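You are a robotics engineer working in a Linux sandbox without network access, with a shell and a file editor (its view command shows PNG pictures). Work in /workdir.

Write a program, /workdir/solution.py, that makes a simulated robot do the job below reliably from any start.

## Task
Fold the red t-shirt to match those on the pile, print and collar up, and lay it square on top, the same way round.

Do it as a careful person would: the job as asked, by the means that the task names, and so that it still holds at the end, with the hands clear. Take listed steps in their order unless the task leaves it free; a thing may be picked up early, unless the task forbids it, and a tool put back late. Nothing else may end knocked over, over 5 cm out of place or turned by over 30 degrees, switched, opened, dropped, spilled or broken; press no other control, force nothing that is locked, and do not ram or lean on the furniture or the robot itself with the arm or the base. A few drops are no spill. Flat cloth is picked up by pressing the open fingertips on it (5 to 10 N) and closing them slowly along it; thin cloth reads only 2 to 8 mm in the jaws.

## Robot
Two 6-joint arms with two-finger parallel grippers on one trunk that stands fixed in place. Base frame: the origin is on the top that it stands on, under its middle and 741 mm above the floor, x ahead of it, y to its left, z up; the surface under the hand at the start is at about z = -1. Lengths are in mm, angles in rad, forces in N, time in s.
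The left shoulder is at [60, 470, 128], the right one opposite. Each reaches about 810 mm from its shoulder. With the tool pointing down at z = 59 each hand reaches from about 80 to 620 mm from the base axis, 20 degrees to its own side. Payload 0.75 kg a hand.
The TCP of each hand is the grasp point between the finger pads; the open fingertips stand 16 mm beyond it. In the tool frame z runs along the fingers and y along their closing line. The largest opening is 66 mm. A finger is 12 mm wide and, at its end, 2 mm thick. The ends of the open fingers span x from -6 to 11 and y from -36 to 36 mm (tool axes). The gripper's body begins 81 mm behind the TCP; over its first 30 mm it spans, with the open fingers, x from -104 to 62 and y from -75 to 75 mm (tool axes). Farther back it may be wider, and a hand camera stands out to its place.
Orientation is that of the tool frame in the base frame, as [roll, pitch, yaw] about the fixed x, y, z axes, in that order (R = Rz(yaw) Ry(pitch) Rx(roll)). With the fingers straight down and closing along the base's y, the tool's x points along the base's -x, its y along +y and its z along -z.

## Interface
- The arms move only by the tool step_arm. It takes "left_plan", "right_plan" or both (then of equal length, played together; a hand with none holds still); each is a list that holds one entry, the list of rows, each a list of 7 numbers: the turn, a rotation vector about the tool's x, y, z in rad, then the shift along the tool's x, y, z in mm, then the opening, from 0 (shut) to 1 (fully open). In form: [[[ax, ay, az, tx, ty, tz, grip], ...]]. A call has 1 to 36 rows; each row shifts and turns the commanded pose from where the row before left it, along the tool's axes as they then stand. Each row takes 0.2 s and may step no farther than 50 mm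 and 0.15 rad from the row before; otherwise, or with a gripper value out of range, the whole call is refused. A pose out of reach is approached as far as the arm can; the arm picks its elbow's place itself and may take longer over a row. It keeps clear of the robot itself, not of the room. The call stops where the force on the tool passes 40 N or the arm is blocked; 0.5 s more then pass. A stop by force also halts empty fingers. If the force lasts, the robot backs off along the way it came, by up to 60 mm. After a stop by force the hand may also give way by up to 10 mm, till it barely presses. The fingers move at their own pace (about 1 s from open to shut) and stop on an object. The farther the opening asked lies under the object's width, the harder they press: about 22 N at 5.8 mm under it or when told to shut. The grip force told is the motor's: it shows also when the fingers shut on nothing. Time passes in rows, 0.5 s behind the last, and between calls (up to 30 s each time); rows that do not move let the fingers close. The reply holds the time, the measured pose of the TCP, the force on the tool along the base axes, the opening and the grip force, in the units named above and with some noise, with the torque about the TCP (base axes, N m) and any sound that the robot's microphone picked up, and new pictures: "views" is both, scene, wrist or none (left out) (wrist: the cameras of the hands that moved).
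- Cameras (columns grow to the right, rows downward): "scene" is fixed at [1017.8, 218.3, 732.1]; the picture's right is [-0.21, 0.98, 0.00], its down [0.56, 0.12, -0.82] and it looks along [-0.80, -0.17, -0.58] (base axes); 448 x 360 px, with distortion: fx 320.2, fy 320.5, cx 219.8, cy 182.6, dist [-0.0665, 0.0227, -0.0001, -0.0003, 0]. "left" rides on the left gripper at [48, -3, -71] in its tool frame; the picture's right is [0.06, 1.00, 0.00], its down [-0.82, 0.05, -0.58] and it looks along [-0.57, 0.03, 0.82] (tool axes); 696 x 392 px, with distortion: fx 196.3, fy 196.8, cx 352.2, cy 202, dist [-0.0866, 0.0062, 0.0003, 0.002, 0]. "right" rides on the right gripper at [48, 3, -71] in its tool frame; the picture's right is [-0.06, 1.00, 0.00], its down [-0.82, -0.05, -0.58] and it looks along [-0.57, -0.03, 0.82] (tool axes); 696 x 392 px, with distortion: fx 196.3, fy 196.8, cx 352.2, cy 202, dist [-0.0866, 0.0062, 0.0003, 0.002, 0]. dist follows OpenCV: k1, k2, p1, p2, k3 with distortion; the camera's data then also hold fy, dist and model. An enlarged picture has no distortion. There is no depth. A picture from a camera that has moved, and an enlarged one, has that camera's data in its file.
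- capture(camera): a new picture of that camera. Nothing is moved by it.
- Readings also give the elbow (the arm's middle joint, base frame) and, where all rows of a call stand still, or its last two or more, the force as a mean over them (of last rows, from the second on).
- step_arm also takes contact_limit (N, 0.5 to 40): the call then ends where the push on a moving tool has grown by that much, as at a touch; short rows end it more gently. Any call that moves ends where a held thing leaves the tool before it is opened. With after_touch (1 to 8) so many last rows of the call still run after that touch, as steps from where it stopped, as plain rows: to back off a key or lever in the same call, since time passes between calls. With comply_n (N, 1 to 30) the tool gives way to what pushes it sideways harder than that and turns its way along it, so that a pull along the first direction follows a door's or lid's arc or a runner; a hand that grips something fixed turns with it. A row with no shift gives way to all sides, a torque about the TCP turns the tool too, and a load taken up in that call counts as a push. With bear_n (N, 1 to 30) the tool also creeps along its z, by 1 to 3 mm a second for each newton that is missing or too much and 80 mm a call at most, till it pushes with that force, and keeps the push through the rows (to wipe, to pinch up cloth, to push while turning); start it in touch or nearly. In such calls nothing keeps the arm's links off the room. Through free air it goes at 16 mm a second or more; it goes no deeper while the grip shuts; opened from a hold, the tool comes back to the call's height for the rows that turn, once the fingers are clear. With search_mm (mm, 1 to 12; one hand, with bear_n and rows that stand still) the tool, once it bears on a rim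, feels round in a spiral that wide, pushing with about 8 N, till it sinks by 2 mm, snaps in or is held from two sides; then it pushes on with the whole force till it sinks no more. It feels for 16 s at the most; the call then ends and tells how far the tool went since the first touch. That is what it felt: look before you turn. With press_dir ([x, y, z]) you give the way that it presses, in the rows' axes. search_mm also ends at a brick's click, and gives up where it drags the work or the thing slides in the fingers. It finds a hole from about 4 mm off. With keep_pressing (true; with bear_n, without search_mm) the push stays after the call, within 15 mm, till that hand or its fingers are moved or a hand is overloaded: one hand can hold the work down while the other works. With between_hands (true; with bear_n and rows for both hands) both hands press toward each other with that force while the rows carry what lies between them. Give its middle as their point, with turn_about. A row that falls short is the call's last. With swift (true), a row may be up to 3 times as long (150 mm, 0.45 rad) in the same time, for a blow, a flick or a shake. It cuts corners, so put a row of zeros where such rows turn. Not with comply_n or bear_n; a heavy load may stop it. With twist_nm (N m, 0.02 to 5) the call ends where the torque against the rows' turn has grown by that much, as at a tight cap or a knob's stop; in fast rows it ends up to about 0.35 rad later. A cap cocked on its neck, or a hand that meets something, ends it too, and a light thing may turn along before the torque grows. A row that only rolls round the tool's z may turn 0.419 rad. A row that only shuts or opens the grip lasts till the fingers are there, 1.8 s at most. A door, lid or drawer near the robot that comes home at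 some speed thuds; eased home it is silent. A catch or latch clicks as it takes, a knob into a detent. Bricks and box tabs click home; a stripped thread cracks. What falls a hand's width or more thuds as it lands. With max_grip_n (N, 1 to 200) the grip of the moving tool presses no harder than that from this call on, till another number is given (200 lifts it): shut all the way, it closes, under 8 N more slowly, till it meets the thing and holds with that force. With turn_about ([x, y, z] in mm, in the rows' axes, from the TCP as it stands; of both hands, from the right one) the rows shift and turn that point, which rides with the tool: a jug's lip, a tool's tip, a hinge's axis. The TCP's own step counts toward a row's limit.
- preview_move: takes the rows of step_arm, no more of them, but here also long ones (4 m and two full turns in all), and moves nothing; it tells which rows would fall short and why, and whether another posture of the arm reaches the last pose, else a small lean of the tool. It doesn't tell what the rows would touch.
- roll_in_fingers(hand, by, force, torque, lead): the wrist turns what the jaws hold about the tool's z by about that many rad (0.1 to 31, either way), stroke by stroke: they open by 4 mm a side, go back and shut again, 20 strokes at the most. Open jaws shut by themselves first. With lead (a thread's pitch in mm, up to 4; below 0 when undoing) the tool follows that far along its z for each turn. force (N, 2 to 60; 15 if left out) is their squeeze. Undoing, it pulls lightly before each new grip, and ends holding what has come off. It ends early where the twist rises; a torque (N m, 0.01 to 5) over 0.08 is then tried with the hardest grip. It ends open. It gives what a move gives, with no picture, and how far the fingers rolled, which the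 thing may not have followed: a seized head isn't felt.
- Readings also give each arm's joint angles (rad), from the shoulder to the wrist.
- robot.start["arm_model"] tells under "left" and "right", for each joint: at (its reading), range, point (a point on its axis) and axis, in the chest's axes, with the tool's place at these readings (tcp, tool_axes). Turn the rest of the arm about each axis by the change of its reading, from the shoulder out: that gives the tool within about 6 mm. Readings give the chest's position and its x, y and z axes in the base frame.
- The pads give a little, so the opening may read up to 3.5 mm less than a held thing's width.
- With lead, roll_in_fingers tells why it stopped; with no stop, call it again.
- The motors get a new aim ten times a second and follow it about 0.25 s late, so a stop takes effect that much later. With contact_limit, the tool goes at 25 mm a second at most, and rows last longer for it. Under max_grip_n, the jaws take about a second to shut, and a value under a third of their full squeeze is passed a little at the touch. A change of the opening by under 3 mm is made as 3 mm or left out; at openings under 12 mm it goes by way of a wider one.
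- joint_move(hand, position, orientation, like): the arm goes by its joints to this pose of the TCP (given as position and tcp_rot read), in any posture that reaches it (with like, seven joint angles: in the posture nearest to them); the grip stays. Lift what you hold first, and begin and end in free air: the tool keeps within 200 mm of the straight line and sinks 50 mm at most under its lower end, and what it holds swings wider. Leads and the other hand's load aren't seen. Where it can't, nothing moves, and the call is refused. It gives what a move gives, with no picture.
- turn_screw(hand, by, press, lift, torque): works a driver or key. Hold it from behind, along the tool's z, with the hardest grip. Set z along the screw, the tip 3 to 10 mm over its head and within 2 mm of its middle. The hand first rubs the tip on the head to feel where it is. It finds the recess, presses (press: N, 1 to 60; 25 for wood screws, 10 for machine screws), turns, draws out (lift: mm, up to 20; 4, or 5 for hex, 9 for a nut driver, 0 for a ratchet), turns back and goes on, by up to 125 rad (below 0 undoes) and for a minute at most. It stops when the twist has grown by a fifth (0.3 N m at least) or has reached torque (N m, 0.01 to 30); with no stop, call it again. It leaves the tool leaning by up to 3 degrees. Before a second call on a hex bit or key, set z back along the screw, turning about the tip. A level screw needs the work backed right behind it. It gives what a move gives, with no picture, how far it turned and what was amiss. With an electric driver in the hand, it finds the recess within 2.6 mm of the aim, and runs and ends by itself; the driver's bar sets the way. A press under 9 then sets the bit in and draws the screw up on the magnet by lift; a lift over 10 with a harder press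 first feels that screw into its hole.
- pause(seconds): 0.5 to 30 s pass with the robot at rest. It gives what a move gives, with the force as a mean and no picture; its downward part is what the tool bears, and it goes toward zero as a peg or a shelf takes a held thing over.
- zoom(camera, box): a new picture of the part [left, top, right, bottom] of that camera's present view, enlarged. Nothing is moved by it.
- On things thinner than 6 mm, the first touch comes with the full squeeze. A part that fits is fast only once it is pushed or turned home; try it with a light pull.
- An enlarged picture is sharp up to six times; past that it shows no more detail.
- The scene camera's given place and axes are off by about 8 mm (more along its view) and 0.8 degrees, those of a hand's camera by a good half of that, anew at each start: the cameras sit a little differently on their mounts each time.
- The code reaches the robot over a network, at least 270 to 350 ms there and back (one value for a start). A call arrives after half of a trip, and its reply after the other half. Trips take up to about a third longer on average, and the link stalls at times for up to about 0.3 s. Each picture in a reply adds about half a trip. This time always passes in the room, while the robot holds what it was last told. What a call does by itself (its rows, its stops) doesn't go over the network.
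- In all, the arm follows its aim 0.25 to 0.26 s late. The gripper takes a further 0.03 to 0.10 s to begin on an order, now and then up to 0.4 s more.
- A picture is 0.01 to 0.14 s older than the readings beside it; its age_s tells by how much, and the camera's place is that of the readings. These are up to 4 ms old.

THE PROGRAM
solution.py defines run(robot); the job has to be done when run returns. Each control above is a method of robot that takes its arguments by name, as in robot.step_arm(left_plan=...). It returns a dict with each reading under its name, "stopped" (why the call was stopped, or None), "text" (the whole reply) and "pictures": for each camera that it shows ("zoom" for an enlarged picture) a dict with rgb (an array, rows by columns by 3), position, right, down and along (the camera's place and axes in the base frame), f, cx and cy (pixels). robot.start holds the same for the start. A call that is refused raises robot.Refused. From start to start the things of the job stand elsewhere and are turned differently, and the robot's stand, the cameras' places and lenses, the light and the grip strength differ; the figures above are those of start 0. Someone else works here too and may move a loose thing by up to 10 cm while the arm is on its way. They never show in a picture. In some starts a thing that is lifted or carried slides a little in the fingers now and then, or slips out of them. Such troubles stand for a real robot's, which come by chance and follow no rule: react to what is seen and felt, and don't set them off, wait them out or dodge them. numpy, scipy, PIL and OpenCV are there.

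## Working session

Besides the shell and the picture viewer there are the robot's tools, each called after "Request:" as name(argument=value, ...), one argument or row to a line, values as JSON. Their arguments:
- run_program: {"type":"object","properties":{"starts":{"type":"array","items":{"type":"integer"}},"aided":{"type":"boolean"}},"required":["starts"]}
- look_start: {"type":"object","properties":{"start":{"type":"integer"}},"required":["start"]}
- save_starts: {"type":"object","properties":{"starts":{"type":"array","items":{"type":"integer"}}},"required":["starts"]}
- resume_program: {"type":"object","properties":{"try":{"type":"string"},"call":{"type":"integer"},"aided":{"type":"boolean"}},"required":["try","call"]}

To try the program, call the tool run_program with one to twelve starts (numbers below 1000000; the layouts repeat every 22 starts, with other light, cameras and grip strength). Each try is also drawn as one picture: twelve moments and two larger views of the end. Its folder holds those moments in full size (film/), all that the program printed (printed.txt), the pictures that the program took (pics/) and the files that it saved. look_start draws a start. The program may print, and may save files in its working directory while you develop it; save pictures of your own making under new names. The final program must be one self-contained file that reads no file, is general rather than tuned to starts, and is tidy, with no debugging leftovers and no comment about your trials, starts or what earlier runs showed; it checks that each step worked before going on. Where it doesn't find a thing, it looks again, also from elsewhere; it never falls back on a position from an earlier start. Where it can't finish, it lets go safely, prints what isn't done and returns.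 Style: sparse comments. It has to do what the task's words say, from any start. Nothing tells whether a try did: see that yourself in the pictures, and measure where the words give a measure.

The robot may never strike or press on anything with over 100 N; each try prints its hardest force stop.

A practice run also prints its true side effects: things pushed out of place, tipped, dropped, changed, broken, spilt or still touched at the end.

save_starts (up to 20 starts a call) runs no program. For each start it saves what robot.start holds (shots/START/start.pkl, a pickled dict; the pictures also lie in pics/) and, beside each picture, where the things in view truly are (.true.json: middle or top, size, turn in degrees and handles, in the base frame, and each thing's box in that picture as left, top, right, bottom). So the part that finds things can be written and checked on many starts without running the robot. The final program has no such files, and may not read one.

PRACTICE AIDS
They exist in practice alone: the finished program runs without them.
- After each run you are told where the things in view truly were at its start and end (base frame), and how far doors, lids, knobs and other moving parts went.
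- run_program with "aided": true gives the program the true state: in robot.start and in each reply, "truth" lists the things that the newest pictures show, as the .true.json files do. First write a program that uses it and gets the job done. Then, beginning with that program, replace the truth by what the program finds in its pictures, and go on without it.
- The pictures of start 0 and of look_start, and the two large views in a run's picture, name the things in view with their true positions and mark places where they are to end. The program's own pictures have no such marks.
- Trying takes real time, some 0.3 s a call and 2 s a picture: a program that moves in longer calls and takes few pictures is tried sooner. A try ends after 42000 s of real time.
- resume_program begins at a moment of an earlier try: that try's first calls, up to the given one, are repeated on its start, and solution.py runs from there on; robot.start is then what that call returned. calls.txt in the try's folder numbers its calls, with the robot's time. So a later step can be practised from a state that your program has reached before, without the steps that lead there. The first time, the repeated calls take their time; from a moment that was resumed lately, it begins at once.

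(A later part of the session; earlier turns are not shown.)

View /workdir/pics/a.png

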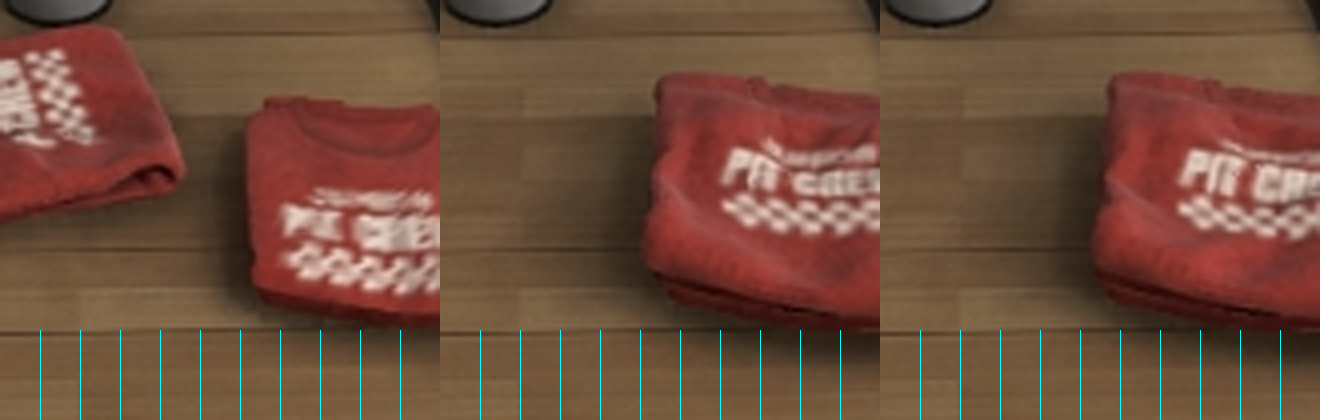

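```bash
cd /workdir && ls src dev | head -120 && wc -l src/* solution.py && cat src/d_job.py
```

```text
dev:
all6.sh
alll.py
ba.py
ba2.py
ba_006_start10.pkl
ba_006_start15.pkl
ba_006_start17.pkl
ba_006_start2.pkl
ba_006_start39.pkl
ba_006_start54.pkl
ba_006_start76.pkl
ba_006_start8.pkl
build.py
cache.pkl
cam.py
e1.py
e10.py
e2.py
e3.py
e4.py
e5.py
e6.py
e7.py
e8.py
e9.py
ed.py
ends.py
env.py
fake.py
fin.py
lib0.py
looks.py
mk.py
mont.py
pats.py
pics.py
q1.py
q10.py
q11.py
q12.py
q13.py
q14.py
q15.py
q16.py
q17.py
q2.py
q20.py
q21.py
q22.py
q23.py
q24.py
q25.py
q26.py
q27.py
q28.py
q29.py
q3.py
q30.py
q31.py
q32.py
q33.py
q34.py
q35.py
q36.py
q37.py
q38.py
q39.py
q4.py
q40.py
q41.py
q42.py
q43.py
q44.py
q45.py
q46.py
q47.py
q48.py
q49.py
q5.py
q6.py
q7.py
q8.py
q9.py
replay.py
res.py
res2.py
res3.py
s14.pkl
show.py
spread13.pkl
stages.py
stands.py
t1.py
t2.py
t3.py
t4.py
t5.py
t6.py
t7.py
t8.py
tr.py
tr2.py
widths.py

src:
a_arm.py
b_see.py
c_work.py
d_job.py
z_dbg.py
   304 src/a_arm.py
   404 src/b_see.py
   349 src/c_work.py
   652 src/d_job.py
   139 src/z_dbg.py
  1673 solution.py
  3521 total
# ---------------------------------------------------------------- the steps of the job

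SLEEVE, SHOULDER_TIP, SHOULDER_SLOPE, PRINT_UP = 85.0, 397.0, 0.64, 314.0
COLLAR_LINE = np.r_[np.linspace([0, BODY_LENGTH - 10], [-200, BODY_LENGTH - 10], 5), [[-260, 410], [-330, 370]]]
GYRATION = 90.0
AWAY, BACK = 1, -1
MOST_STEPS, MOST_SETBACKS = 45, 8


def partly(yaws, grips, share):
    """The hands' yaws when they have made only a share of their turns."""
    return {h: yaws[h] - (1 - share) * grip.turn for h, grip in grips.items()}


class Job(Bench):
    """Shakes the shirt out, spreads it, folds both sides in, folds it in half and stacks it."""

    def __init__(self, robot):
        super().__init__(robot)
        self.collar_way = None
        self.folds = self.turns = 0
        self.leniency = 1.0
        self.shaken_by, self.failed_pushes = [], []
        self.flaw = None

    @property
    def hands(self):
        """The hand on the pile's side, and the other one."""
        return HANDS if self.pile.centre[1] > 0 else HANDS[::-1]

    @property
    def packet_length(self):
        """The pile's top face, which is what is measured, ends short of its rounded edges."""
        return self.pile.length + 17

    @property
    def flap(self):
        """How much narrower the first fold makes the shirt."""
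        return (BODY_WIDTH - self.pile.width) / 2 + 5

    @property
    def print_area(self):
        return area((self.ink > 0.4) & self.mask)

    @property
    def is_heap(self):
        return area(self.mask) < 60000

    def take(self, grips, *legs, **limits):
        """Pinches the cloth, unless the arms could not carry it along the legs."""
        states = self.plan(grips, *legs, **limits)
        if states:
            self.pinch(states, grips)
            self.collar_way, self.folds = None, 0
        return bool(states)

    def handle(self, grips, *legs, **release):
        if not self.take(grips, *legs):
            return False
        for leg in legs:
            self.carry(*leg(self.yaws))
        self.let_go(**release)
        return True

    def tip_pairs(self):
        """Pairs of tips for the left and right hand, the likeliest neighbours among sleeves and hem corners first.

        These lie away from the print and far apart, though not as far as the ends of a diagonal.
        """
        ink = sum(cloth_map(self.views, self.level + z)[1] for z in (10, 25, 40)) * morph(self.mask, cv2.MORPH_DILATE, 10)
        near_print = cv2.GaussianBlur(ink * (self.table.distance(GRID) < -20), (0, 0), 45 / CELL)
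        near_print /= near_print.max() + 1e-3
        to_collar = np.zeros(2) if self.collar_way is None else heading(self.collar_way)

        def merit(pair):
            left, right = pair
            span = np.linalg.norm(left[0] - right[0])
            spent = any(np.linalg.norm(tip[0] - p) < 80 for tip in pair for p in self.shaken_by[:1])
            blunt = np.interp([left[2], right[2]], [0, 0.35, 0.42], [0, 105, 126 if self.is_heap else 230]).sum()
            return (span - 1.5 * max(span - 365, 0) + 20 * unit(left[0] - right[0])[1] + (left[0] + right[0]) @ to_collar
                    - 400 * spent - blunt - 330 * sample(near_print, [left[0], right[0]]).sum())

        usable = [tip for tip in tips(self.mask) if not self.is_futile(tip[0])]
        pairs = [p for p in itertools.permutations(usable, 2) if unit(p[0][0] - p[1][0])[1] > -0.3]
        dbg("pairs", [(round(merit(p)), p[0][0].round().tolist(), p[1][0].round().tolist()) for p in sorted(pairs, key=merit, reverse=True)[:3]])  #D
        return [dict(zip(HANDS, p)) for p in sorted(pairs, key=merit, reverse=True)]

    def find_place(self, angles, handed, resting, border, reaches):
        """The frame that keeps resting points on the table, a border off the pile and (hand, point, least, most) in reach."""
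        origins = GRID[::3, ::3].reshape(-1, 2)
        origins = origins[(origins[:, 0] > 60) & (abs(origins[:, 1]) < 480)]
        options = []
        for angle in angles:
            frame = Flank([0, 0], angle, handed)
            cost = 3 * np.maximum(15 - self.table_room(origins[:, None] + frame.place(resting)).min(axis=1), 0)
            if len(border):
                cost += np.maximum(45 - self.pile.distance(origins[:, None] + frame.place(border)).min(axis=1), 0) ** 2 / 100
            for hand, point, least, most in reaches:
                points = origins + frame.place(point)
                distance = reach(hand, points)
                cost += ((distance - distance.clip(least, most)) ** 2 + self.cramped(hand, points) ** 2) / 40
                cost += 0.03 * abs(distance - distance.clip(least + 60, most - 80))
            options.append(Flank(origins[cost.argmin()], angle, handed))
            options[-1].cost = cost.min() + 15 * abs(angle - np.mean(angles))
        return min(options, key=lambda frame: frame.cost)

    def lane(self, length, span, farthest, border, grips, way=AWAY):
        """A place to lay the shirt out, away from the robot or back toward it, with the next (hand, point) grips in reach."""
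        inner, outer = self.hands
        reaches = [(h, [half, up], least, most) for h, half in ((inner, span / 2), (outer, -span / 2))
                   for up, least, most in ((-20, 190, 680), (length - BITE, 230, farthest))]
        resting, angles = [[-60, 0], [60, 0], [-150, length - 5], [150, length - 5]], np.arange(-5, 56, 5)
        if way == BACK:
            resting, angles = [*resting, *border, [-150, 25]], angles + 100
        return self.find_place(-SIDE[inner] * np.radians(angles), way * SIDE[inner], resting,
                               [*border, [0, 0], [0, length / 2]], reaches + [(h, p, 245, 660) for h, p in grips])

    def across(self, lane, up, z, span, yaws, tilt=0.0):
        """A stop with the hands across a lane. Tilt lowers the one on the pile's side."""
        return self.holding({h: (*lane.place([half * np.cos(tilt), up]), z - half * np.sin(tilt))
                             for h, half in zip(self.hands, (span / 2, -span / 2))}, yaws, spread=0.65 * abs(tilt))

    def laying(self, lane, span, length, yaws):
        """Stops that lay a shirt that hangs at full length along a lane, with a pleat if the lane is short."""
        hang, pleat, ahead = BODY_LENGTH - BITE + 14, (BODY_LENGTH - length) / 2, length - 100
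        return [self.across(lane, up, z, span, yaws) | {"step": step} for up, z, step in (
            (-35, hang + 14, 12), (30, hang - 25, 14), (90, hang - 85, 25), (ahead, hang - ahead, 46),
            (ahead - pleat, hang - ahead - pleat, 46), (length - BITE, 12, 46))]

    def shake_out(self, pair, folded):
        """Lifts the shirt by two tips, holds one above the other so that it unrolls, and lays it down."""
        lane = self.lane(320, 435, 650 if self.shaken_by else 725, np.linspace([175, -40], [240, 310], 5),
                         zip(self.hands, ([150, 0], [-150, 0])))
        aloft = Flank([320, -210 * lane.handed], 0, lane.handed)
        grips = {h: TipGrip(tip, wrap(lane.angle + SIDE[h] * np.pi / 2 - angle_of(tip[1]))) for h, tip in pair.items()}
        span = min(np.linalg.norm(grips["left"].point - grips["right"].point), 420)

        def lift(yaws):
            return [self.across(aloft, 0, 200, span, yaws), self.across(aloft, 0, 320, span, yaws, min(span / 580, 0.5))]

        def stretch(yaws):
            return [self.across(aloft, 0, 320, 425, yaws, 0.5) | {"step": 5}]

        def lay(yaws, wide=435):
            course = ((100, 450), (-20, 400), (-20, 330), (300, 50), (315, 30), (290, 12))
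            return [self.across(aloft, 0, 380, wide - 15, yaws, wide / 435),
                    *(self.across(lane, up, z, wide, yaws) for up, z in course)]

        dbg("shake_out", lane.corner, np.degrees(lane.angle).round(), round(lane.cost), round(span))  #D
        if not self.take(grips, lift, stretch, lay, dearest=2 if self.is_heap and not folded else 4):
            return False
        self.carry(*lift(self.yaws))
        taut = self.arms.run(stretch(self.yaws), contact_limit=15 if folded else 25)
        self.check_held(None)
        wide = np.linalg.norm((self.arms.measured("left") - self.arms.measured("right"))[:3]) - 10 if taut else 435
        stops = lay(self.yaws, wide)
        if taut:
            longer = [stops[0], self.across(lane, 0, 480, wide, self.yaws), *self.laying(lane, wide, 335, self.yaws)]
            stops = longer if self.arms.is_free(longer) else stops
        self.carry(*stops)

        # Should this not have opened the shirt, the next shake spares the tip that was held longer, or else thicker.
        ends = sorted(HANDS, reverse=True,
                      key=lambda h: (any(np.linalg.norm(pair[h][0] - p) < 80 for p in self.shaken_by), self.arms.width(h)))
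        self.shaken_by = [self.arms.state[h][:2] for h in ends]
        self.let_go()
        return True

    def spread_out(self, flank, way=AWAY):
        """Hangs the shirt up by its hem, so that the shoulders fall open, and lays it out. The way decides which face is up."""
        inner, outer = self.hands
        span = min(flank.width, BODY_WIDTH + 10) - 2 * BITE
        lanes = {length: self.lane(length, span, 660, [[170, 25], [210, 140], [160, 240], [160, length]],
                                   [(inner, [115 * way, 35]), (outer, [130 * way, length - 15])], way)
                 for length in (330, 360, 390, BODY_LENGTH)}
        length, lane = min(lanes.items(), key=lambda item: item[1].cost - 0.25 * item[0])
        leftward = SIDE[inner] * lane.out
        corners = sorted((edge_near(self.mask, flank.place([out, 0])) for out in (-BITE, BITE - flank.width)),
                         key=lambda p: -p @ leftward)
        grips = {h: EdgeGrip(p + BITE * flank.up, -flank.up, unit(p - q)) for h, p, q in zip(HANDS, corners, corners[::-1])}
        grips["left"].turn = grips["right"].turn = turn = wrap(angle_of(leftward) - angle_of(corners[0] - corners[1]))

        def lift(yaws):
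            start = np.mean(corners, axis=0) + 100 * flank.up
            return [self.across(Flank(start + share * (lane.corner - start), lane.angle - (1 - share) * turn, lane.handed),
                                0, z, span, partly(yaws, grips, share))
                    for share, z in ((0, 250), (0.3, 440), (0.7, 490), (1, 480))]

        dbg("spread_out", lane.corner, np.degrees(lane.angle).round(), length, round(lane.cost), round(span))  #D
        if not self.handle(grips, lift, lambda yaws: self.laying(lane, span, length, yaws),
                           brush=dict.fromkeys(HANDS, 40 * lane.up), narrow=HANDS):
            return False
        self.collar_way, self.turns, self.shaken_by = lane.angle + np.pi, 0, []
        return True

    def draw_in(self, pair):
        """Draws the shirt by one of two tips, so that they come to lie side by side between the arms."""
        spots = GRID[::4, ::4].reshape(-1, 2)
        crowded = 5 * np.maximum(50 - self.room(spots), 0)
        half = np.linalg.norm(pair["left"][0] - pair["right"][0]) / 2
        ahead = 310 + 0.5 * (310 - np.mean([tip[0][0] for tip in pair.values()]))
        wished = {h: [ahead, half * SIDE[h] - 70 * SIDE[self.hands[0]]] for h in HANDS}
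        goals = {h: spots[np.argmin(np.linalg.norm(spots - wished[h], axis=1) + crowded)] for h in HANDS}
        middle = GRID[self.mask].mean(axis=0)
        for end in sorted(HANDS, key=lambda h: -np.linalg.norm(goals[h] - middle)):
            tip, goal = pair[end], goals[end]
            hand = min(HANDS, key=lambda h: abs(reach(h, tip[0]) - 380))
            grip = TipGrip(tip, np.clip(wrap(angle_of(goal - middle) - angle_of(tip[1])), -1, 1))
            dbg("draw_in", tip[0], goal)  #D
            if np.linalg.norm(goal - tip[0]) > 70 and self.handle(
                    {hand: grip}, lambda yaws: [self.holding({hand: (*goal, z)}, yaws, step=35) for z in (35, 10)]):
                return True
        return False

    def loosen(self):
        """Shakes the shirt out. Drawing it in rumples it, so unless it is a heap anyway, poorer tips are tried first."""
        pairs = self.tip_pairs()[:4]
        if self.is_heap:
            return any(self.shake_out(pair, self.folds > 0) or self.draw_in(pair) for pair in pairs)
        return any(self.shake_out(pair, self.folds > 0) for pair in pairs) or any(self.draw_in(pair) for pair in pairs)

    def folding_place(self):
        """Where the near crease should lie for folding: collar toward the pile, all later grips within reach."""
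        sleeve_hand, hem_hand = self.hands
        side, seam = SIDE[sleeve_hand], self.flap - BODY_WIDTH
        resting = [[0, 0], [0, BODY_LENGTH - 25], [seam + 15, 15], [seam - SLEEVE + 35, 340]]
        reaches = [(hem_hand, [0, 0], 190, 600), (sleeve_hand, [15, BODY_LENGTH - 50], 245, 600),
                   (hem_hand, [seam + 15, BITE], 245, 600), (sleeve_hand, [seam - SLEEVE + 25, 335], 0, 660),
                   (hem_hand, [15 - self.pile.width, BODY_LENGTH - 25], 0, 570), (sleeve_hand, [-15, 280], 0, 600)]
        return self.find_place(side * np.radians(np.arange(86, 111, 4)), side, resting, COLLAR_LINE, reaches)

    def turn_over(self, flank):
        """Hangs the shirt up by a line along one side, and lays it toward the robot with its other face up.

        What lies beyond that line falls to the upper side, so a shirt that lay print up gets its first fold this way.
        """
        sleeve_hand, hem_hand = self.hands
        goal, print_up = self.folding_place(), self.print_area > 1500
        upper, inset, hem_inset = flank, BITE, BITE
        if print_up:
            chest, inset, hem_inset = print_frame(self.ink, self.mask, flank.angle), self.flap - 10, self.flap - 17
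            # Having hung by the other shoulder draws the collar toward it.
            seam = BODY_WIDTH / 2 - (18 if self.turns else 0)
            upper = Flank(chest.place([-flank.handed * seam, -PRINT_UP]), chest.angle, flank.handed)
< truncated lines 364-508 >
...ides, round(hang), round(end))  #D
        if not self.take(grips, lift, touch, lay):
            return False
        for h in HANDS:
            held[h] += packet.own(packet.centre + self.misses[h])
        dbg("held", held)  #D
        for leg in (lift, touch, lay):
            self.carry(*leg(self.yaws))
        self.carry({h: shifted(self.arms.state[h], self.arms.lag(h).clip([-8, -8, 0], 8)) for h in HANDS})
        self.let_go({h: 28 * np.sign(a) * pile.across for h, a in sides.items()})
        self.stacked, self.mask = True, np.zeros_like(self.mask)
        return True

    def awkwardness(self, pile):
        """By how much a pile misses the zone in which both hands can lay a shirt on it."""
        misses = []
        for h in HANDS:
            across = SIDE[h] * np.sign(pile.across[1]) * (pile.width / 2 - 30)
            spots = pile.place([[across, 70 - pile.length / 2], [across, pile.length / 2 - 35]])
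            misses += [reach(h, spots) - reach(h, spots).clip([190, 215], [700, 720]), self.cramped(h, spots)]
        return np.linalg.norm(misses)

    def intrusion(self, pile):
        """How far a pile reaches into the middle of the table, which is needed for folding."""
        return max(160 - (pile.rim()[:, 1] * SIDE[self.hands[0]]).min(), 0)

    def slides(self):
        """Arcs along which a push on one side moves the pile, as (effort, its poses, that side, the push's slant)."""
        pile = self.pile
        for face, slant, distance, turn in itertools.product(range(4), np.linspace(-0.3, 0.3, 5), range(15, 340, 15),
                                                             np.linspace(-0.9, 0.9, 19)):
            way = pile.angle + (face - 1) * np.pi / 2 + slant
            if GYRATION ** 2 * abs(turn) / distance + 110 * abs(slant) < (78, 62)[face % 2]:
                yield 0.1 * distance + 15 * abs(turn) + 20 * abs(slant), [
                    Box(pile.centre + distance * k * np.sinc(turn * k / 2 / np.pi) * heading(way + turn * k / 2),
                        pile.angle + turn * k, pile.width, pile.length) for k in np.linspace(0, 1, 5)]

    def pushing(self, poses):
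        """Stops at which the open fingertips of one hand push a box through its poses, low down, or None."""
        first, way = poses[0], poses[2].own(poses[3].centre) - poses[2].own(poses[1].centre)
        inward = heading(np.round(angle_of(way) / np.pi * 2) * np.pi / 2)
        beside = GYRATION ** 2 * (poses[3].angle - poses[1].angle) * np.array([way[1], -way[0]]) / (way @ way)
        place = beside - way * (abs(inward) @ [first.width, self.packet_length] / 2 + 4 + beside @ inward) / (way @ inward)
        if any(np.linalg.norm(first.place(place) - spot) < 25 for spot in self.failed_pushes):
            return None
        for lean, hand, run_up in itertools.product((0.5 if self.stacked else 0.35, 0.3, 0.2, 0.6, 0.1), self.hands, (45, 28)):
            steps = [(first, run_up + 10, 90), (first, run_up, 8), *((p, 0, 8) for p in poses),
                     (poses[-1], 20, 14), (poses[-1], 30, 90)]
            ahead = bearing(hand, poses[2].place(place))
            yaw = ahead + wrap(angle_of(poses[2].place(inward) - poses[2].centre) + np.pi - ahead)
            states = [np.array([*p.place(place - back * inward), self.floor + z + sag(hand, p.place(place)),
                                yaw + p.angle - poses[2].angle, *lean * (p.place(inward) - p.centre), 1])
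                      for p, back, z in steps]
            if all(inverse(hand, s, 1) is not None for s in states[1:-1]):
                states = [reaching(hand, s[:3], s[3], 1, s[4:6]) for s in states]
                if all(arm_balls(hand, s, self.fixed) is not None for s in states):
                    return [{hand: s} for s in states]
        return None

    def shove(self, cost, both_ways=True):
        """Slides the pile to where cost is least, and from where it can be slid back. Returns False if no push helps."""
        keep_off = depth_in(self.mask)

        def crowding(poses):
            points = np.concatenate([p.rim() for p in poses])
            return max(25 - self.table_room(points).min(), 0) + max(35 + sample(keep_off, points).max(), 0)

        present = cost(self.pile)
        options = [(cost(poses[-1]) + effort + 3 * crowding(poses[2:]), poses)
                   for effort, poses in self.slides() if cost(poses[-1]) < present - 18]
        for _, poses in sorted(options, key=lambda o: o[0])[:300]:
            stops = self.pushing(poses)
            if stops and sample(keep_off, [s[:2] for stop in stops for s in stop.values()]).max() < -45 and (
                    not both_ways or self.pushing(poses[::-1])):
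                dbg("shove", stops[2], round(present), round(cost(poses[-1])), poses[-1].centre.round(), np.degrees(poses[-1].angle).round())  #D
                self.arms.travel({h: self.aside(h) for h in HANDS} | stops[0], views="both")
                self.check_unmoved(self.pictures())
                push = [stop | {"step": step} for stop, step in zip(stops[1:], (22, 18, 22, 22, 22, 12, 8, 22))]
                self.failed_pushes += [s[:2] for s in stops[2].values()]
                if self.arms.would_fall_short(push):
                    dbg("PREVIEW short")  #D
                    continue
                self.arms.move(*push)
                self.failed_pushes.pop()
                self.set_pile(lost := self.pile.carried_to(poses[-1]))
                self.look(poses[-1].centre)
                if self.pile is lost:
                    raise Setback("the pile is not where it was pushed")
                return True
        return False

    def shove_until(self, cost, enough, **options):
        for _ in range(4):
            if cost(self.pile) < enough or not self.shove(cost, **options):
                break

    def clear_folding_place(self):
        if self.intrusion(self.pile) > 45:
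            self.shove(lambda pile: self.intrusion(pile) + 0.6 * self.awkwardness(pile))

    def misplacement(self, pile, slack=1):
        return np.hypot(np.linalg.norm(pile.centre - self.home.centre) / slack, 100 * wrap(pile.angle - self.home.angle))

    def put_pile_back(self):
        """Slides the pile to where it stood, short of touching the robot. Turning it on the spot takes a detour."""
        for slack in (1, 5, 1):
            self.shove_until(lambda pile: self.misplacement(pile, slack) + 1.5 * max(22 - robot_room(pile.rim()).min(), 0),
                             31, both_ways=False)

    def draw_across(self, top, shift):
        """Slides the shirt sideways on the pile, by pulling at the side that lies too far in."""
        pile, side = self.pile, np.sign(shift)
        across, up = pile.own(GRID[top.mask]).T
        edge = (side * across[abs(up) < 8]).max()
        grip = LayerGrip(pile.place([side * (edge - 42), 0]), side * pile.across, bite=37, leeway=0.3)
        goal = pile.place([side * (edge - 26) + shift, 0])

        def pull(yaws):
            return [self.holding(dict.fromkeys(yaws, (*goal, pile.height - self.level + z)), yaws,
                                 -grip.tilt * grip.outward, step=10) for z in (30, 22)]

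        dbg("draw_across", round(shift), round(edge))  #D
        if not any(self.handle({h: grip}, pull, brush={h: 22 * grip.outward}) for h in self.hands):
            raise Setback("the side of the pile is out of reach")

    def measure_top(self):
        """The shirt's top face and how far it reaches beyond the pile's edges, as [low, high] by [across, up]."""
        pile = self.pile
        self.look(pile.centre, track_pile=False)
        top = folded_top(self.views, self.cloth & (pile.distance(GRID) < 80), self.level, angle=pile.angle)
        dbg_map("end", self.views, pile.height + 20, [], [pile])  #D
        if top is None:
            return None, np.zeros((2, 2))
        low, high = np.percentile(pile.own(GRID[top.mask]), [0.3, 99.7], axis=0)
        beyond = np.array([-low, high]) - [pile.width / 2, pile.length / 2]  #D
        dbg("TOP", pile.own(top.centre).round(), round(top.width), round(top.length), np.degrees(wrap(top.angle - pile.angle)).round(), top.height - self.level, (pile.own(top.print) - pile.own(pile.print)).round(), beyond.T.ravel().round())  #D
        return top, np.array([-low, high]) - [pile.width / 2, pile.length / 2]

    def inspect(self):
        """Checks and centres the shirt on the pile. One that lies badly is taken off again, as long as patience lasts."""
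        pile, self.flaw = self.pile, "the shirt on the pile could not be checked"
        top, beyond = self.measure_top()
        for least in (9, 13):
            shift = (beyond[0, 0] - beyond[1, 0]) / 2
            if abs(shift) > least:
                self.attempt(self.draw_across, top, shift)
                top, beyond = self.measure_top()
        if top is None:
            self.flaw = "the shirt on the pile shows no print"
        else:
            square = abs(beyond).max() < 28 and abs(wrap(top.angle - pile.angle)) < 0.22
            self.flaw = None if square else "the shirt does not lie square on the pile"
        if self.flaw and self.leniency < 1.5:
            self.leniency += 0.2
            ways = {h: SIDE[h] * np.sign(pile.across[1]) for h in HANDS}
            shoulders = {h: (pile.place([way * (pile.width / 2 - 30), pile.length / 2 - 40]), unit(way * pile.across + pile.up))
                         for h, way in ways.items()}
            self.stacked = False
            self.stacked = not self.shake_out(shoulders, True)
        if self.stacked and top:
            pile.height, self.beneath = top.height, Box(top.own(pile.centre), pile.angle - top.angle)
            self.set_pile(pile)

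    def is_tidy(self, box, far):
        """Whether the folds made so far came out as they should."""
        if self.folds == 1:
            misses = [(far.width + self.flap - BODY_WIDTH + 5) / 33, (far.length - BODY_LENGTH) / 35,
                      (box.length - BODY_LENGTH + 5) / 27] if far.whole else [np.inf]
        else:
            shape = box.width, box.length, area(self.mask) / (box.width * box.length), box.distance(outline(self.mask)).max()
            wished, play = (([self.pile.width - 8, BODY_LENGTH - 5, 1, 0], [22, 38, 0.09, 32]) if self.folds == 2 else
                            ([self.pile.width + 1, self.packet_length, 1, 0], [18, 22, 0.043, 32]))
            misses = list(np.subtract(shape, wished) / play)
        if self.folds < 3:
            misses.append(self.print_area / 600)
        elif self.print_area > 6000:
            misses.append(box.own(GRID[(self.ink > 0.4) & self.mask].mean(axis=0))[0] / 30)
        else:
            return False
        dbg("tidy", self.folds, np.round(misses, 2))  #D
        return np.abs(misses).max() < self.leniency

    def fold_on(self):
        """Makes the next fold. Turning the shirt over undoes an untidy one. Returns False if neither is possible."""
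        box = fit_box(self.mask, self.collar_way)
        far = flank_of(self.mask, box, -SIDE[self.hands[0]])
        dbg("box", self.folds, box.centre.round(), np.degrees(box.angle).round(), round(box.width), round(box.length), "ink", self.print_area, "far", {k: np.round(v * 1.0, 2).tolist() for k, v in vars(far).items() if k in "corner angle width length whole"})  #D
        if not self.folds:
            hem_lies_far = far.straight and far.width > BODY_WIDTH - 45 and far.up[0] < -0.5
            if self.print_area < 1500 and hem_lies_far and self.spread_out(far, BACK):
                return True
        elif not self.is_tidy(box, far):
            self.leniency += 0.1
        elif self.folds == 1 and self.fold_side(far):
            return True
        elif self.folds == 2 and any(self.fold_in_half(box, hands, shift)
                                     for hands in (self.hands, self.hands[::-1]) for shift in (0, 25, 50)):
            return True
        elif self.folds == 3:
            self.shove_until(self.awkwardness, 30)
            if self.stack(fit_box(self.mask, box.angle)):
                self.inspect()
                return True
        patience = 6 if self.print_area > 1500 else 3
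        least_length, least_area = (345, 96000) if self.turns else (285, 288 * box.length)
        spread = box.length > least_length and (self.folds == 2 or area(self.mask) > least_area)
        return spread and self.turns < patience and self.turn_over(far)

    def next_step(self):
        """Does what the shirt's present shape calls for."""
        if not self.mask.any():
            self.interpret(self.tour(SURVEY + OVERVIEW))
        if not self.mask.any():
            raise Setback("no shirt in view")
        if self.folds < 3:
            self.clear_folding_place()
        found = flanks(self.mask, (self.ink > 0.4) & self.mask) if self.folds < 2 else []
        if self.collar_way is not None and found and found[0].sure and abs(wrap(found[0].angle - self.collar_way)) > 0.8:
            self.collar_way, self.folds = None, 0
        if self.collar_way is not None:
            done = self.fold_on()
        else:
            done = any(self.spread_out(flank) for flank in found if flank.doubt < (32 if self.shaken_by else 25))
        if not done and not self.loosen():
            raise Setback("the shirt is out of reach")

    def attempt(self, action, *arguments):
        """Whether an action went through. If not, the hands are emptied."""
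        try:
            action(*arguments)
        except (Setback, ValueError, IndexError) as setback:
            print(f"Setback: {setback}.")
            dbg("SETBACK", traceback.format_exc() if not isinstance(setback, Setback) else setback)  #D
            if not isinstance(setback, Setback):
                self.collar_way, self.folds = None, 0
            self.put_down()
            return False
        return True


def run(robot):
    job = Job(robot)
    dbg_job(job)  #D
    if not any(job.attempt(job.survey, ahead) for ahead in (0, 40, 80)):
        print("Not done: the shirt, the pile or room to fold was not found.")
        return
    setbacks = 0
    for _ in range(MOST_STEPS):
        setbacks = 0 if job.attempt(job.next_step) else setbacks + 1
        if job.stacked or setbacks == MOST_SETBACKS:
            break
        job.attempt(job.look) or job.attempt(job.look)
        if dbg_enough(job): break  #D
    for _ in range(3):
        if job.attempt(job.put_pile_back):
            break
        job.attempt(job.look)
    job.attempt(job.arms.travel, {h: job.aside(h) for h in HANDS})
    dbg_end(job)  #D

    astray = np.linalg.norm(job.pile.centre - job.home.centre) > 50 or abs(wrap(job.pile.angle - job.home.angle)) > 0.5
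    undone = [job.flaw if job.stacked else "the shirt does not lie folded on the pile",
              astray and "the pile is not back in its place"]
    print("Not done: " + "; ".join(filter(None, undone)) + "." if any(undone) else "The shirt lies folded on the pile.")
```

```bash
cd /workdir && sed -n 228,392p src/d_job.py
```

```text
                   (hem_hand, [seam + 15, BITE], 245, 600), (sleeve_hand, [seam - SLEEVE + 25, 335], 0, 660),
                   (hem_hand, [15 - self.pile.width, BODY_LENGTH - 25], 0, 570), (sleeve_hand, [-15, 280], 0, 600)]
        return self.find_place(side * np.radians(np.arange(86, 111, 4)), side, resting, COLLAR_LINE, reaches)

    def turn_over(self, flank):
        """Hangs the shirt up by a line along one side, and lays it toward the robot with its other face up.

        What lies beyond that line falls to the upper side, so a shirt that lay print up gets its first fold this way.
        """
        sleeve_hand, hem_hand = self.hands
        goal, print_up = self.folding_place(), self.print_area > 1500
        upper, inset, hem_inset = flank, BITE, BITE
        if print_up:
            chest, inset, hem_inset = print_frame(self.ink, self.mask, flank.angle), self.flap - 10, self.flap - 17
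            # Having hung by the other shoulder draws the collar toward it.
            seam = BODY_WIDTH / 2 - (18 if self.turns else 0)
            upper = Flank(chest.place([-flank.handed * seam, -PRINT_UP]), chest.angle, flank.handed)
        out, up = upper.own(GRID[self.mask]).T
        line = min(-inset, out[up > 0.8 * up.max()].max() - 20)
        top, usual = up[abs(out - line) < 3].max(), SHOULDER_TIP + SHOULDER_SLOPE * inset
        grips = {hem_hand: EdgeGrip(edge_near(self.mask, flank.place([-hem_inset, 0])) + BITE * flank.up, -flank.up),
                 sleeve_hand: EdgeGrip(upper.place([line, top - BITE - 3]), upper.way(heading(1.27)), bite=BITE + 2)}
        held = {hem_hand: BITE - 10, sleeve_hand: np.clip(top - 6, usual - 15, 440) - BITE + 15}
        start, mean = np.mean([g.point for g in grips.values()], axis=0) - 100 * flank.out, np.mean(list(held.values()))
        angle = angle_of(grips[sleeve_hand].point - grips[hem_hand].point)
        grips["left"].turn = grips["right"].turn = turn = wrap(goal.angle - angle)
        body = BODY_WIDTH - inset
        drop = body + SLEEVE

        def lift(yaws):
            stops = []
            for share, z in ((0, 180), (0.25, drop - 60), (0.5, drop + 25), (0.75, drop + 35), (1, drop + 35)):
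                frame = Flank(start + share * (goal.place([-200, mean]) - start), angle + share * turn, goal.handed)
                points = {h: frame.place([0, (u - mean) * min(0.94 + share / 8, 1)]) for h, u in held.items()}
                ahead = max(150 - min(p[0] for p in points.values()), 0)
                stops.append(self.holding({h: (p[0] + ahead, p[1], z) for h, p in points.items()}, partly(yaws, grips, share)))
            return stops

        def lay(yaws):
            return [self.holding({h: (*goal.place([-away, u]), z) for h, u in held.items()}, yaws, step=step)
                    for away, z, step in ((drop + pull, drop + 35, 30), (drop + pull, drop + 12, 8), (body + pull, body, 22),
                                          (85, 80, 35), (0, 16, 25))]

        for pull in (55, 20, -20) if print_up else (-20, -60):
            dbg("turn_over", round(line), goal.corner, np.degrees(goal.angle).round(), round(goal.cost), pull, round(top), round(usual))  #D
            if self.handle(grips, lift, lay, brush={hem_hand: -25 * goal.up, sleeve_hand: 25 * goal.up}):
                self.collar_way, self.folds, self.turns = goal.angle, int(print_up), self.turns + 1
                return True
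        return False

    def fold_side(self, flank):
        """Folds the second side in by its hem corner and cuff, so that the shirt is as wide as the pile."""
        sleeve_hand, hem_hand = self.hands
        out, up = flank.own(GRID[self.mask]).T
        cuff = flank.place([out.max() - 38, up[abs(out - out.max() + 25) < 5].mean()])
        grips = {hem_hand: EdgeGrip(edge_near(self.mask, flank.place([0, BITE])) - BITE * flank.out, flank.out, -flank.up),
                 sleeve_hand: EdgeGrip(cuff, flank.out, bite=34)}
        held = {h: flank.own(grip.point) for h, grip in grips.items()}
        rungs = np.arange(30, flank.length - 50, 10)
        slope, far = theilslopes([out[abs(up - r) < 5].min() for r in rungs], rungs, method="joint")[:2]
        creases = {h: far + slope * p[1] + self.pile.width for h, p in held.items()}
        # Too narrow a flap would spring back.
        for h, seam in ((hem_hand, 0), (sleeve_hand, out[abs(up - 230) < 5].max())):
            creases[h] -= np.clip(creases[h] - seam + 50, 0, 14)
        held[sleeve_hand][1] += 6

        def swing(yaws):
            return [self.holding({h: (*flank.place([creases[h] + (p[0] - creases[h]) * np.cos(angle), p[1]]),
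                                      18 + 12 * (h == sleeve_hand) * angle / np.pi + 0.7 * (p[0] - creases[h]) * np.sin(angle))
                                  for h, p in held.items()}, yaws, 0.16 * angle * flank.out, step=30)
                    for angle in np.radians([50, 90, 130, 160, 180])]

        dbg("fold_side", held, creases)  #D
        if not self.handle(grips, swing, brush={hem_hand: -38 * flank.out, sleeve_hand: -28 * flank.out}, narrow=[hem_hand]):
            return False
        self.collar_way, self.folds = flank.angle, 2
        return True

    def sides_at(self, box, up):
        """Where the shirt's two sides lie across a box."""
        own = box.own(GRID[self.mask])
        return np.percentile(own[abs(own[:, 1] - up) < 8, 0], [0.5, 99.5])

    def fold_in_half(self, strip, hands, shift):
        """Lifts the shoulders, which draws the hem within reach, and lays them a little beyond it."""
        own, bite, jut = strip.own(GRID[self.mask]), 36, 2 * self.packet_length + 64 - strip.length
        collar, hem = np.percentile(own[:, 1], 99.8), -strip.length / 2
        near_first = sorted(self.sides_at(strip, collar - 65) + [17, -17], key=lambda a: a * strip.across[0])
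        held = {h: np.array([a, own[abs(own[:, 0] - a) < 4, 1].max() - bite]) for h, a in zip(hands, near_first)}
        grips = {h: EdgeGrip(strip.place(p), strip.up, bite=bite, leeway=0.3) for h, p in held.items()}
        line, shift = np.mean([p[1] for p in held.values()]), shift * np.sign(strip.across[0])
        fold_edge = np.linspace([-strip.width / 2, (hem + collar - jut) / 2], [strip.width / 2, (hem + collar - jut) / 2], 7)
        draw = next(d for d in range(0, 355, 5) if self.pile.distance(strip.place(fold_edge + [0, d])).min() < 32
                    or max(reach(h, strip.place([p[0], hem + d])) for h, p in held.items()) < 585 or d == 350
                    or max(reach(h, strip.place(p + [0, d - 135])) for h, p in held.items()) > 750 and d > 150)

        def at(aside, up, z, slope, yaws, lean=0.0):
            """A stop for the middle of the line between the hands, where the cloth rises toward the collar by slope."""
            points = {h: (*strip.place([1.047 * a + aside, up + (u - line) * np.cos(slope)]), z + (u - line) * np.sin(slope))
                      for h, (a, u) in held.items()}
            return self.holding(points, yaws, lean * strip.up, step=31)

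        def lift(yaws):
            return [at(shift / 2, line, 100, 0.7, yaws), at(shift, line + draw - 125, 225, 1.2, yaws)]

        def lay(yaws, end=hem + draw, aside=shift):
            course = ((275, 110, 1.9, 0), (110, 100, 2.6, 0.1), (25, 60, 2.95, 0.2), (0, 27, np.pi, 0.3))
            return [at(aside + (shift - aside) * back / 290, end - jut + collar - line + back, z, slope, yaws, lean)
                    for back, z, slope, lean in course]

        dbg("fold_in_half", strip.centre.round(), round(strip.width), round(strip.length), collar, held, draw, jut)  #D
        if not self.take(grips, lift, lay):
            return False
        self.carry(*lift(self.yaws), views="both")
        across, up = strip.own(GRID[cloth_map(self.pictures(), self.level + 8)[0]]).T
        near_hem, end, aside = (abs(across - shift / 2) < strip.width / 2 + 35) & (abs(up - hem - draw) < 90), hem + draw, shift
        if area(near_hem) > 3000:
            end = np.percentile(up[near_hem], 4)
            sides = np.percentile(across[near_hem & (up < end + 50)], [2, 98])
            aside = sides.mean() - np.mean(near_first) if abs(np.ptp(sides) - strip.width) < 30 else shift
        dbg("hem end", hem + draw, end, aside)  #D
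        dbg_map("drawn", self.pictures(), self.level + 8, [cloth_map(self.pictures(), self.level + 8)[0]], [strip.place([[-120, end], [120, end]])])  #D
        self.carry(*lay(self.yaws, end, aside))
        self.let_go(dict.fromkeys(HANDS, -45 * strip.up))
        self.collar_way, self.folds = strip.angle + np.pi, 3
        return True

    def stack(self, packet):
        """Lifts the folded shirt by both sides, near its stiff folded end, and lays it on the pile collar first."""
        pile, bite = self.pile, 42
        low, high = np.percentile(packet.own(GRID[self.mask]), [0.5, 99.5], axis=0)
        line = 80 - packet.length / 2
        sides = dict(zip(HANDS, sorted(self.sides_at(packet, line), key=lambda a: -a * pile.across[1])))
        grips = {h: LayerGrip(packet.place([a - np.sign(a) * bite, line]), np.sign(a) * packet.across, bite=bite, leeway=0.3)
                 for h, a in sides.items()}
        grips["left"].turn = grips["right"].turn = turn = wrap(pile.angle - packet.angle)
        half = (np.ptp(list(sides.values())) + pile.width) / 4 - 24
        aside, end = [np.mean(list(sides.values())), line + 2] - (low + high) / 2
        held = {h: np.array([aside + np.sign(a) * half, 0]) for h, a in sides.items()}
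        top, hang = pile.height - self.level + 5, high[1] - line
        first = end + hang - 45
        # The hanging end drifts toward the outstretched arm.
        askew = Box(pile.centre + [0, 6 * SIDE[self.hands[0]]], pile.angle)

        def over(frame, up, z, yaws, pitch=0.0, step=30):
            return self.holding({h: (*frame.place(p + [0, up]), z) for h, p in held.items()},
                                yaws, -pitch * frame.up, LayerGrip.tilt, step=step)

        def lift(yaws):
            way = np.linspace(packet.place([0, line + 0.25 * hang]), askew.place([0, first]), 5)
            way[1:-1, 0] = way[1:-1, 0].clip(240)
            return [over(Box(point, packet.angle + share * turn), 0, top + hang + 20, partly(yaws, grips, share))
                    for point, share in zip(way, np.linspace(0, 1, 5))]

        def touch(yaws):
            return [over(askew, up, top + z, yaws, pitch) for up, z, pitch in (
                (first, hang - 15, 0), (end + 65, 95, 0.3), (end + 20, 55, 0.3))]

        def lay(yaws):
            return [over(pile, end - 2, top + 28, yaws, 0.3, 15), over(pile, end, top + 17, yaws, 0.1, 15)]

        dbg("stack", packet.centre, packet.angle, packet.width, packet.length, turn, sides, round(hang), round(end))  #D
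        if not self.take(grips, lift, touch, lay):
            return False
        for h in HANDS:
```

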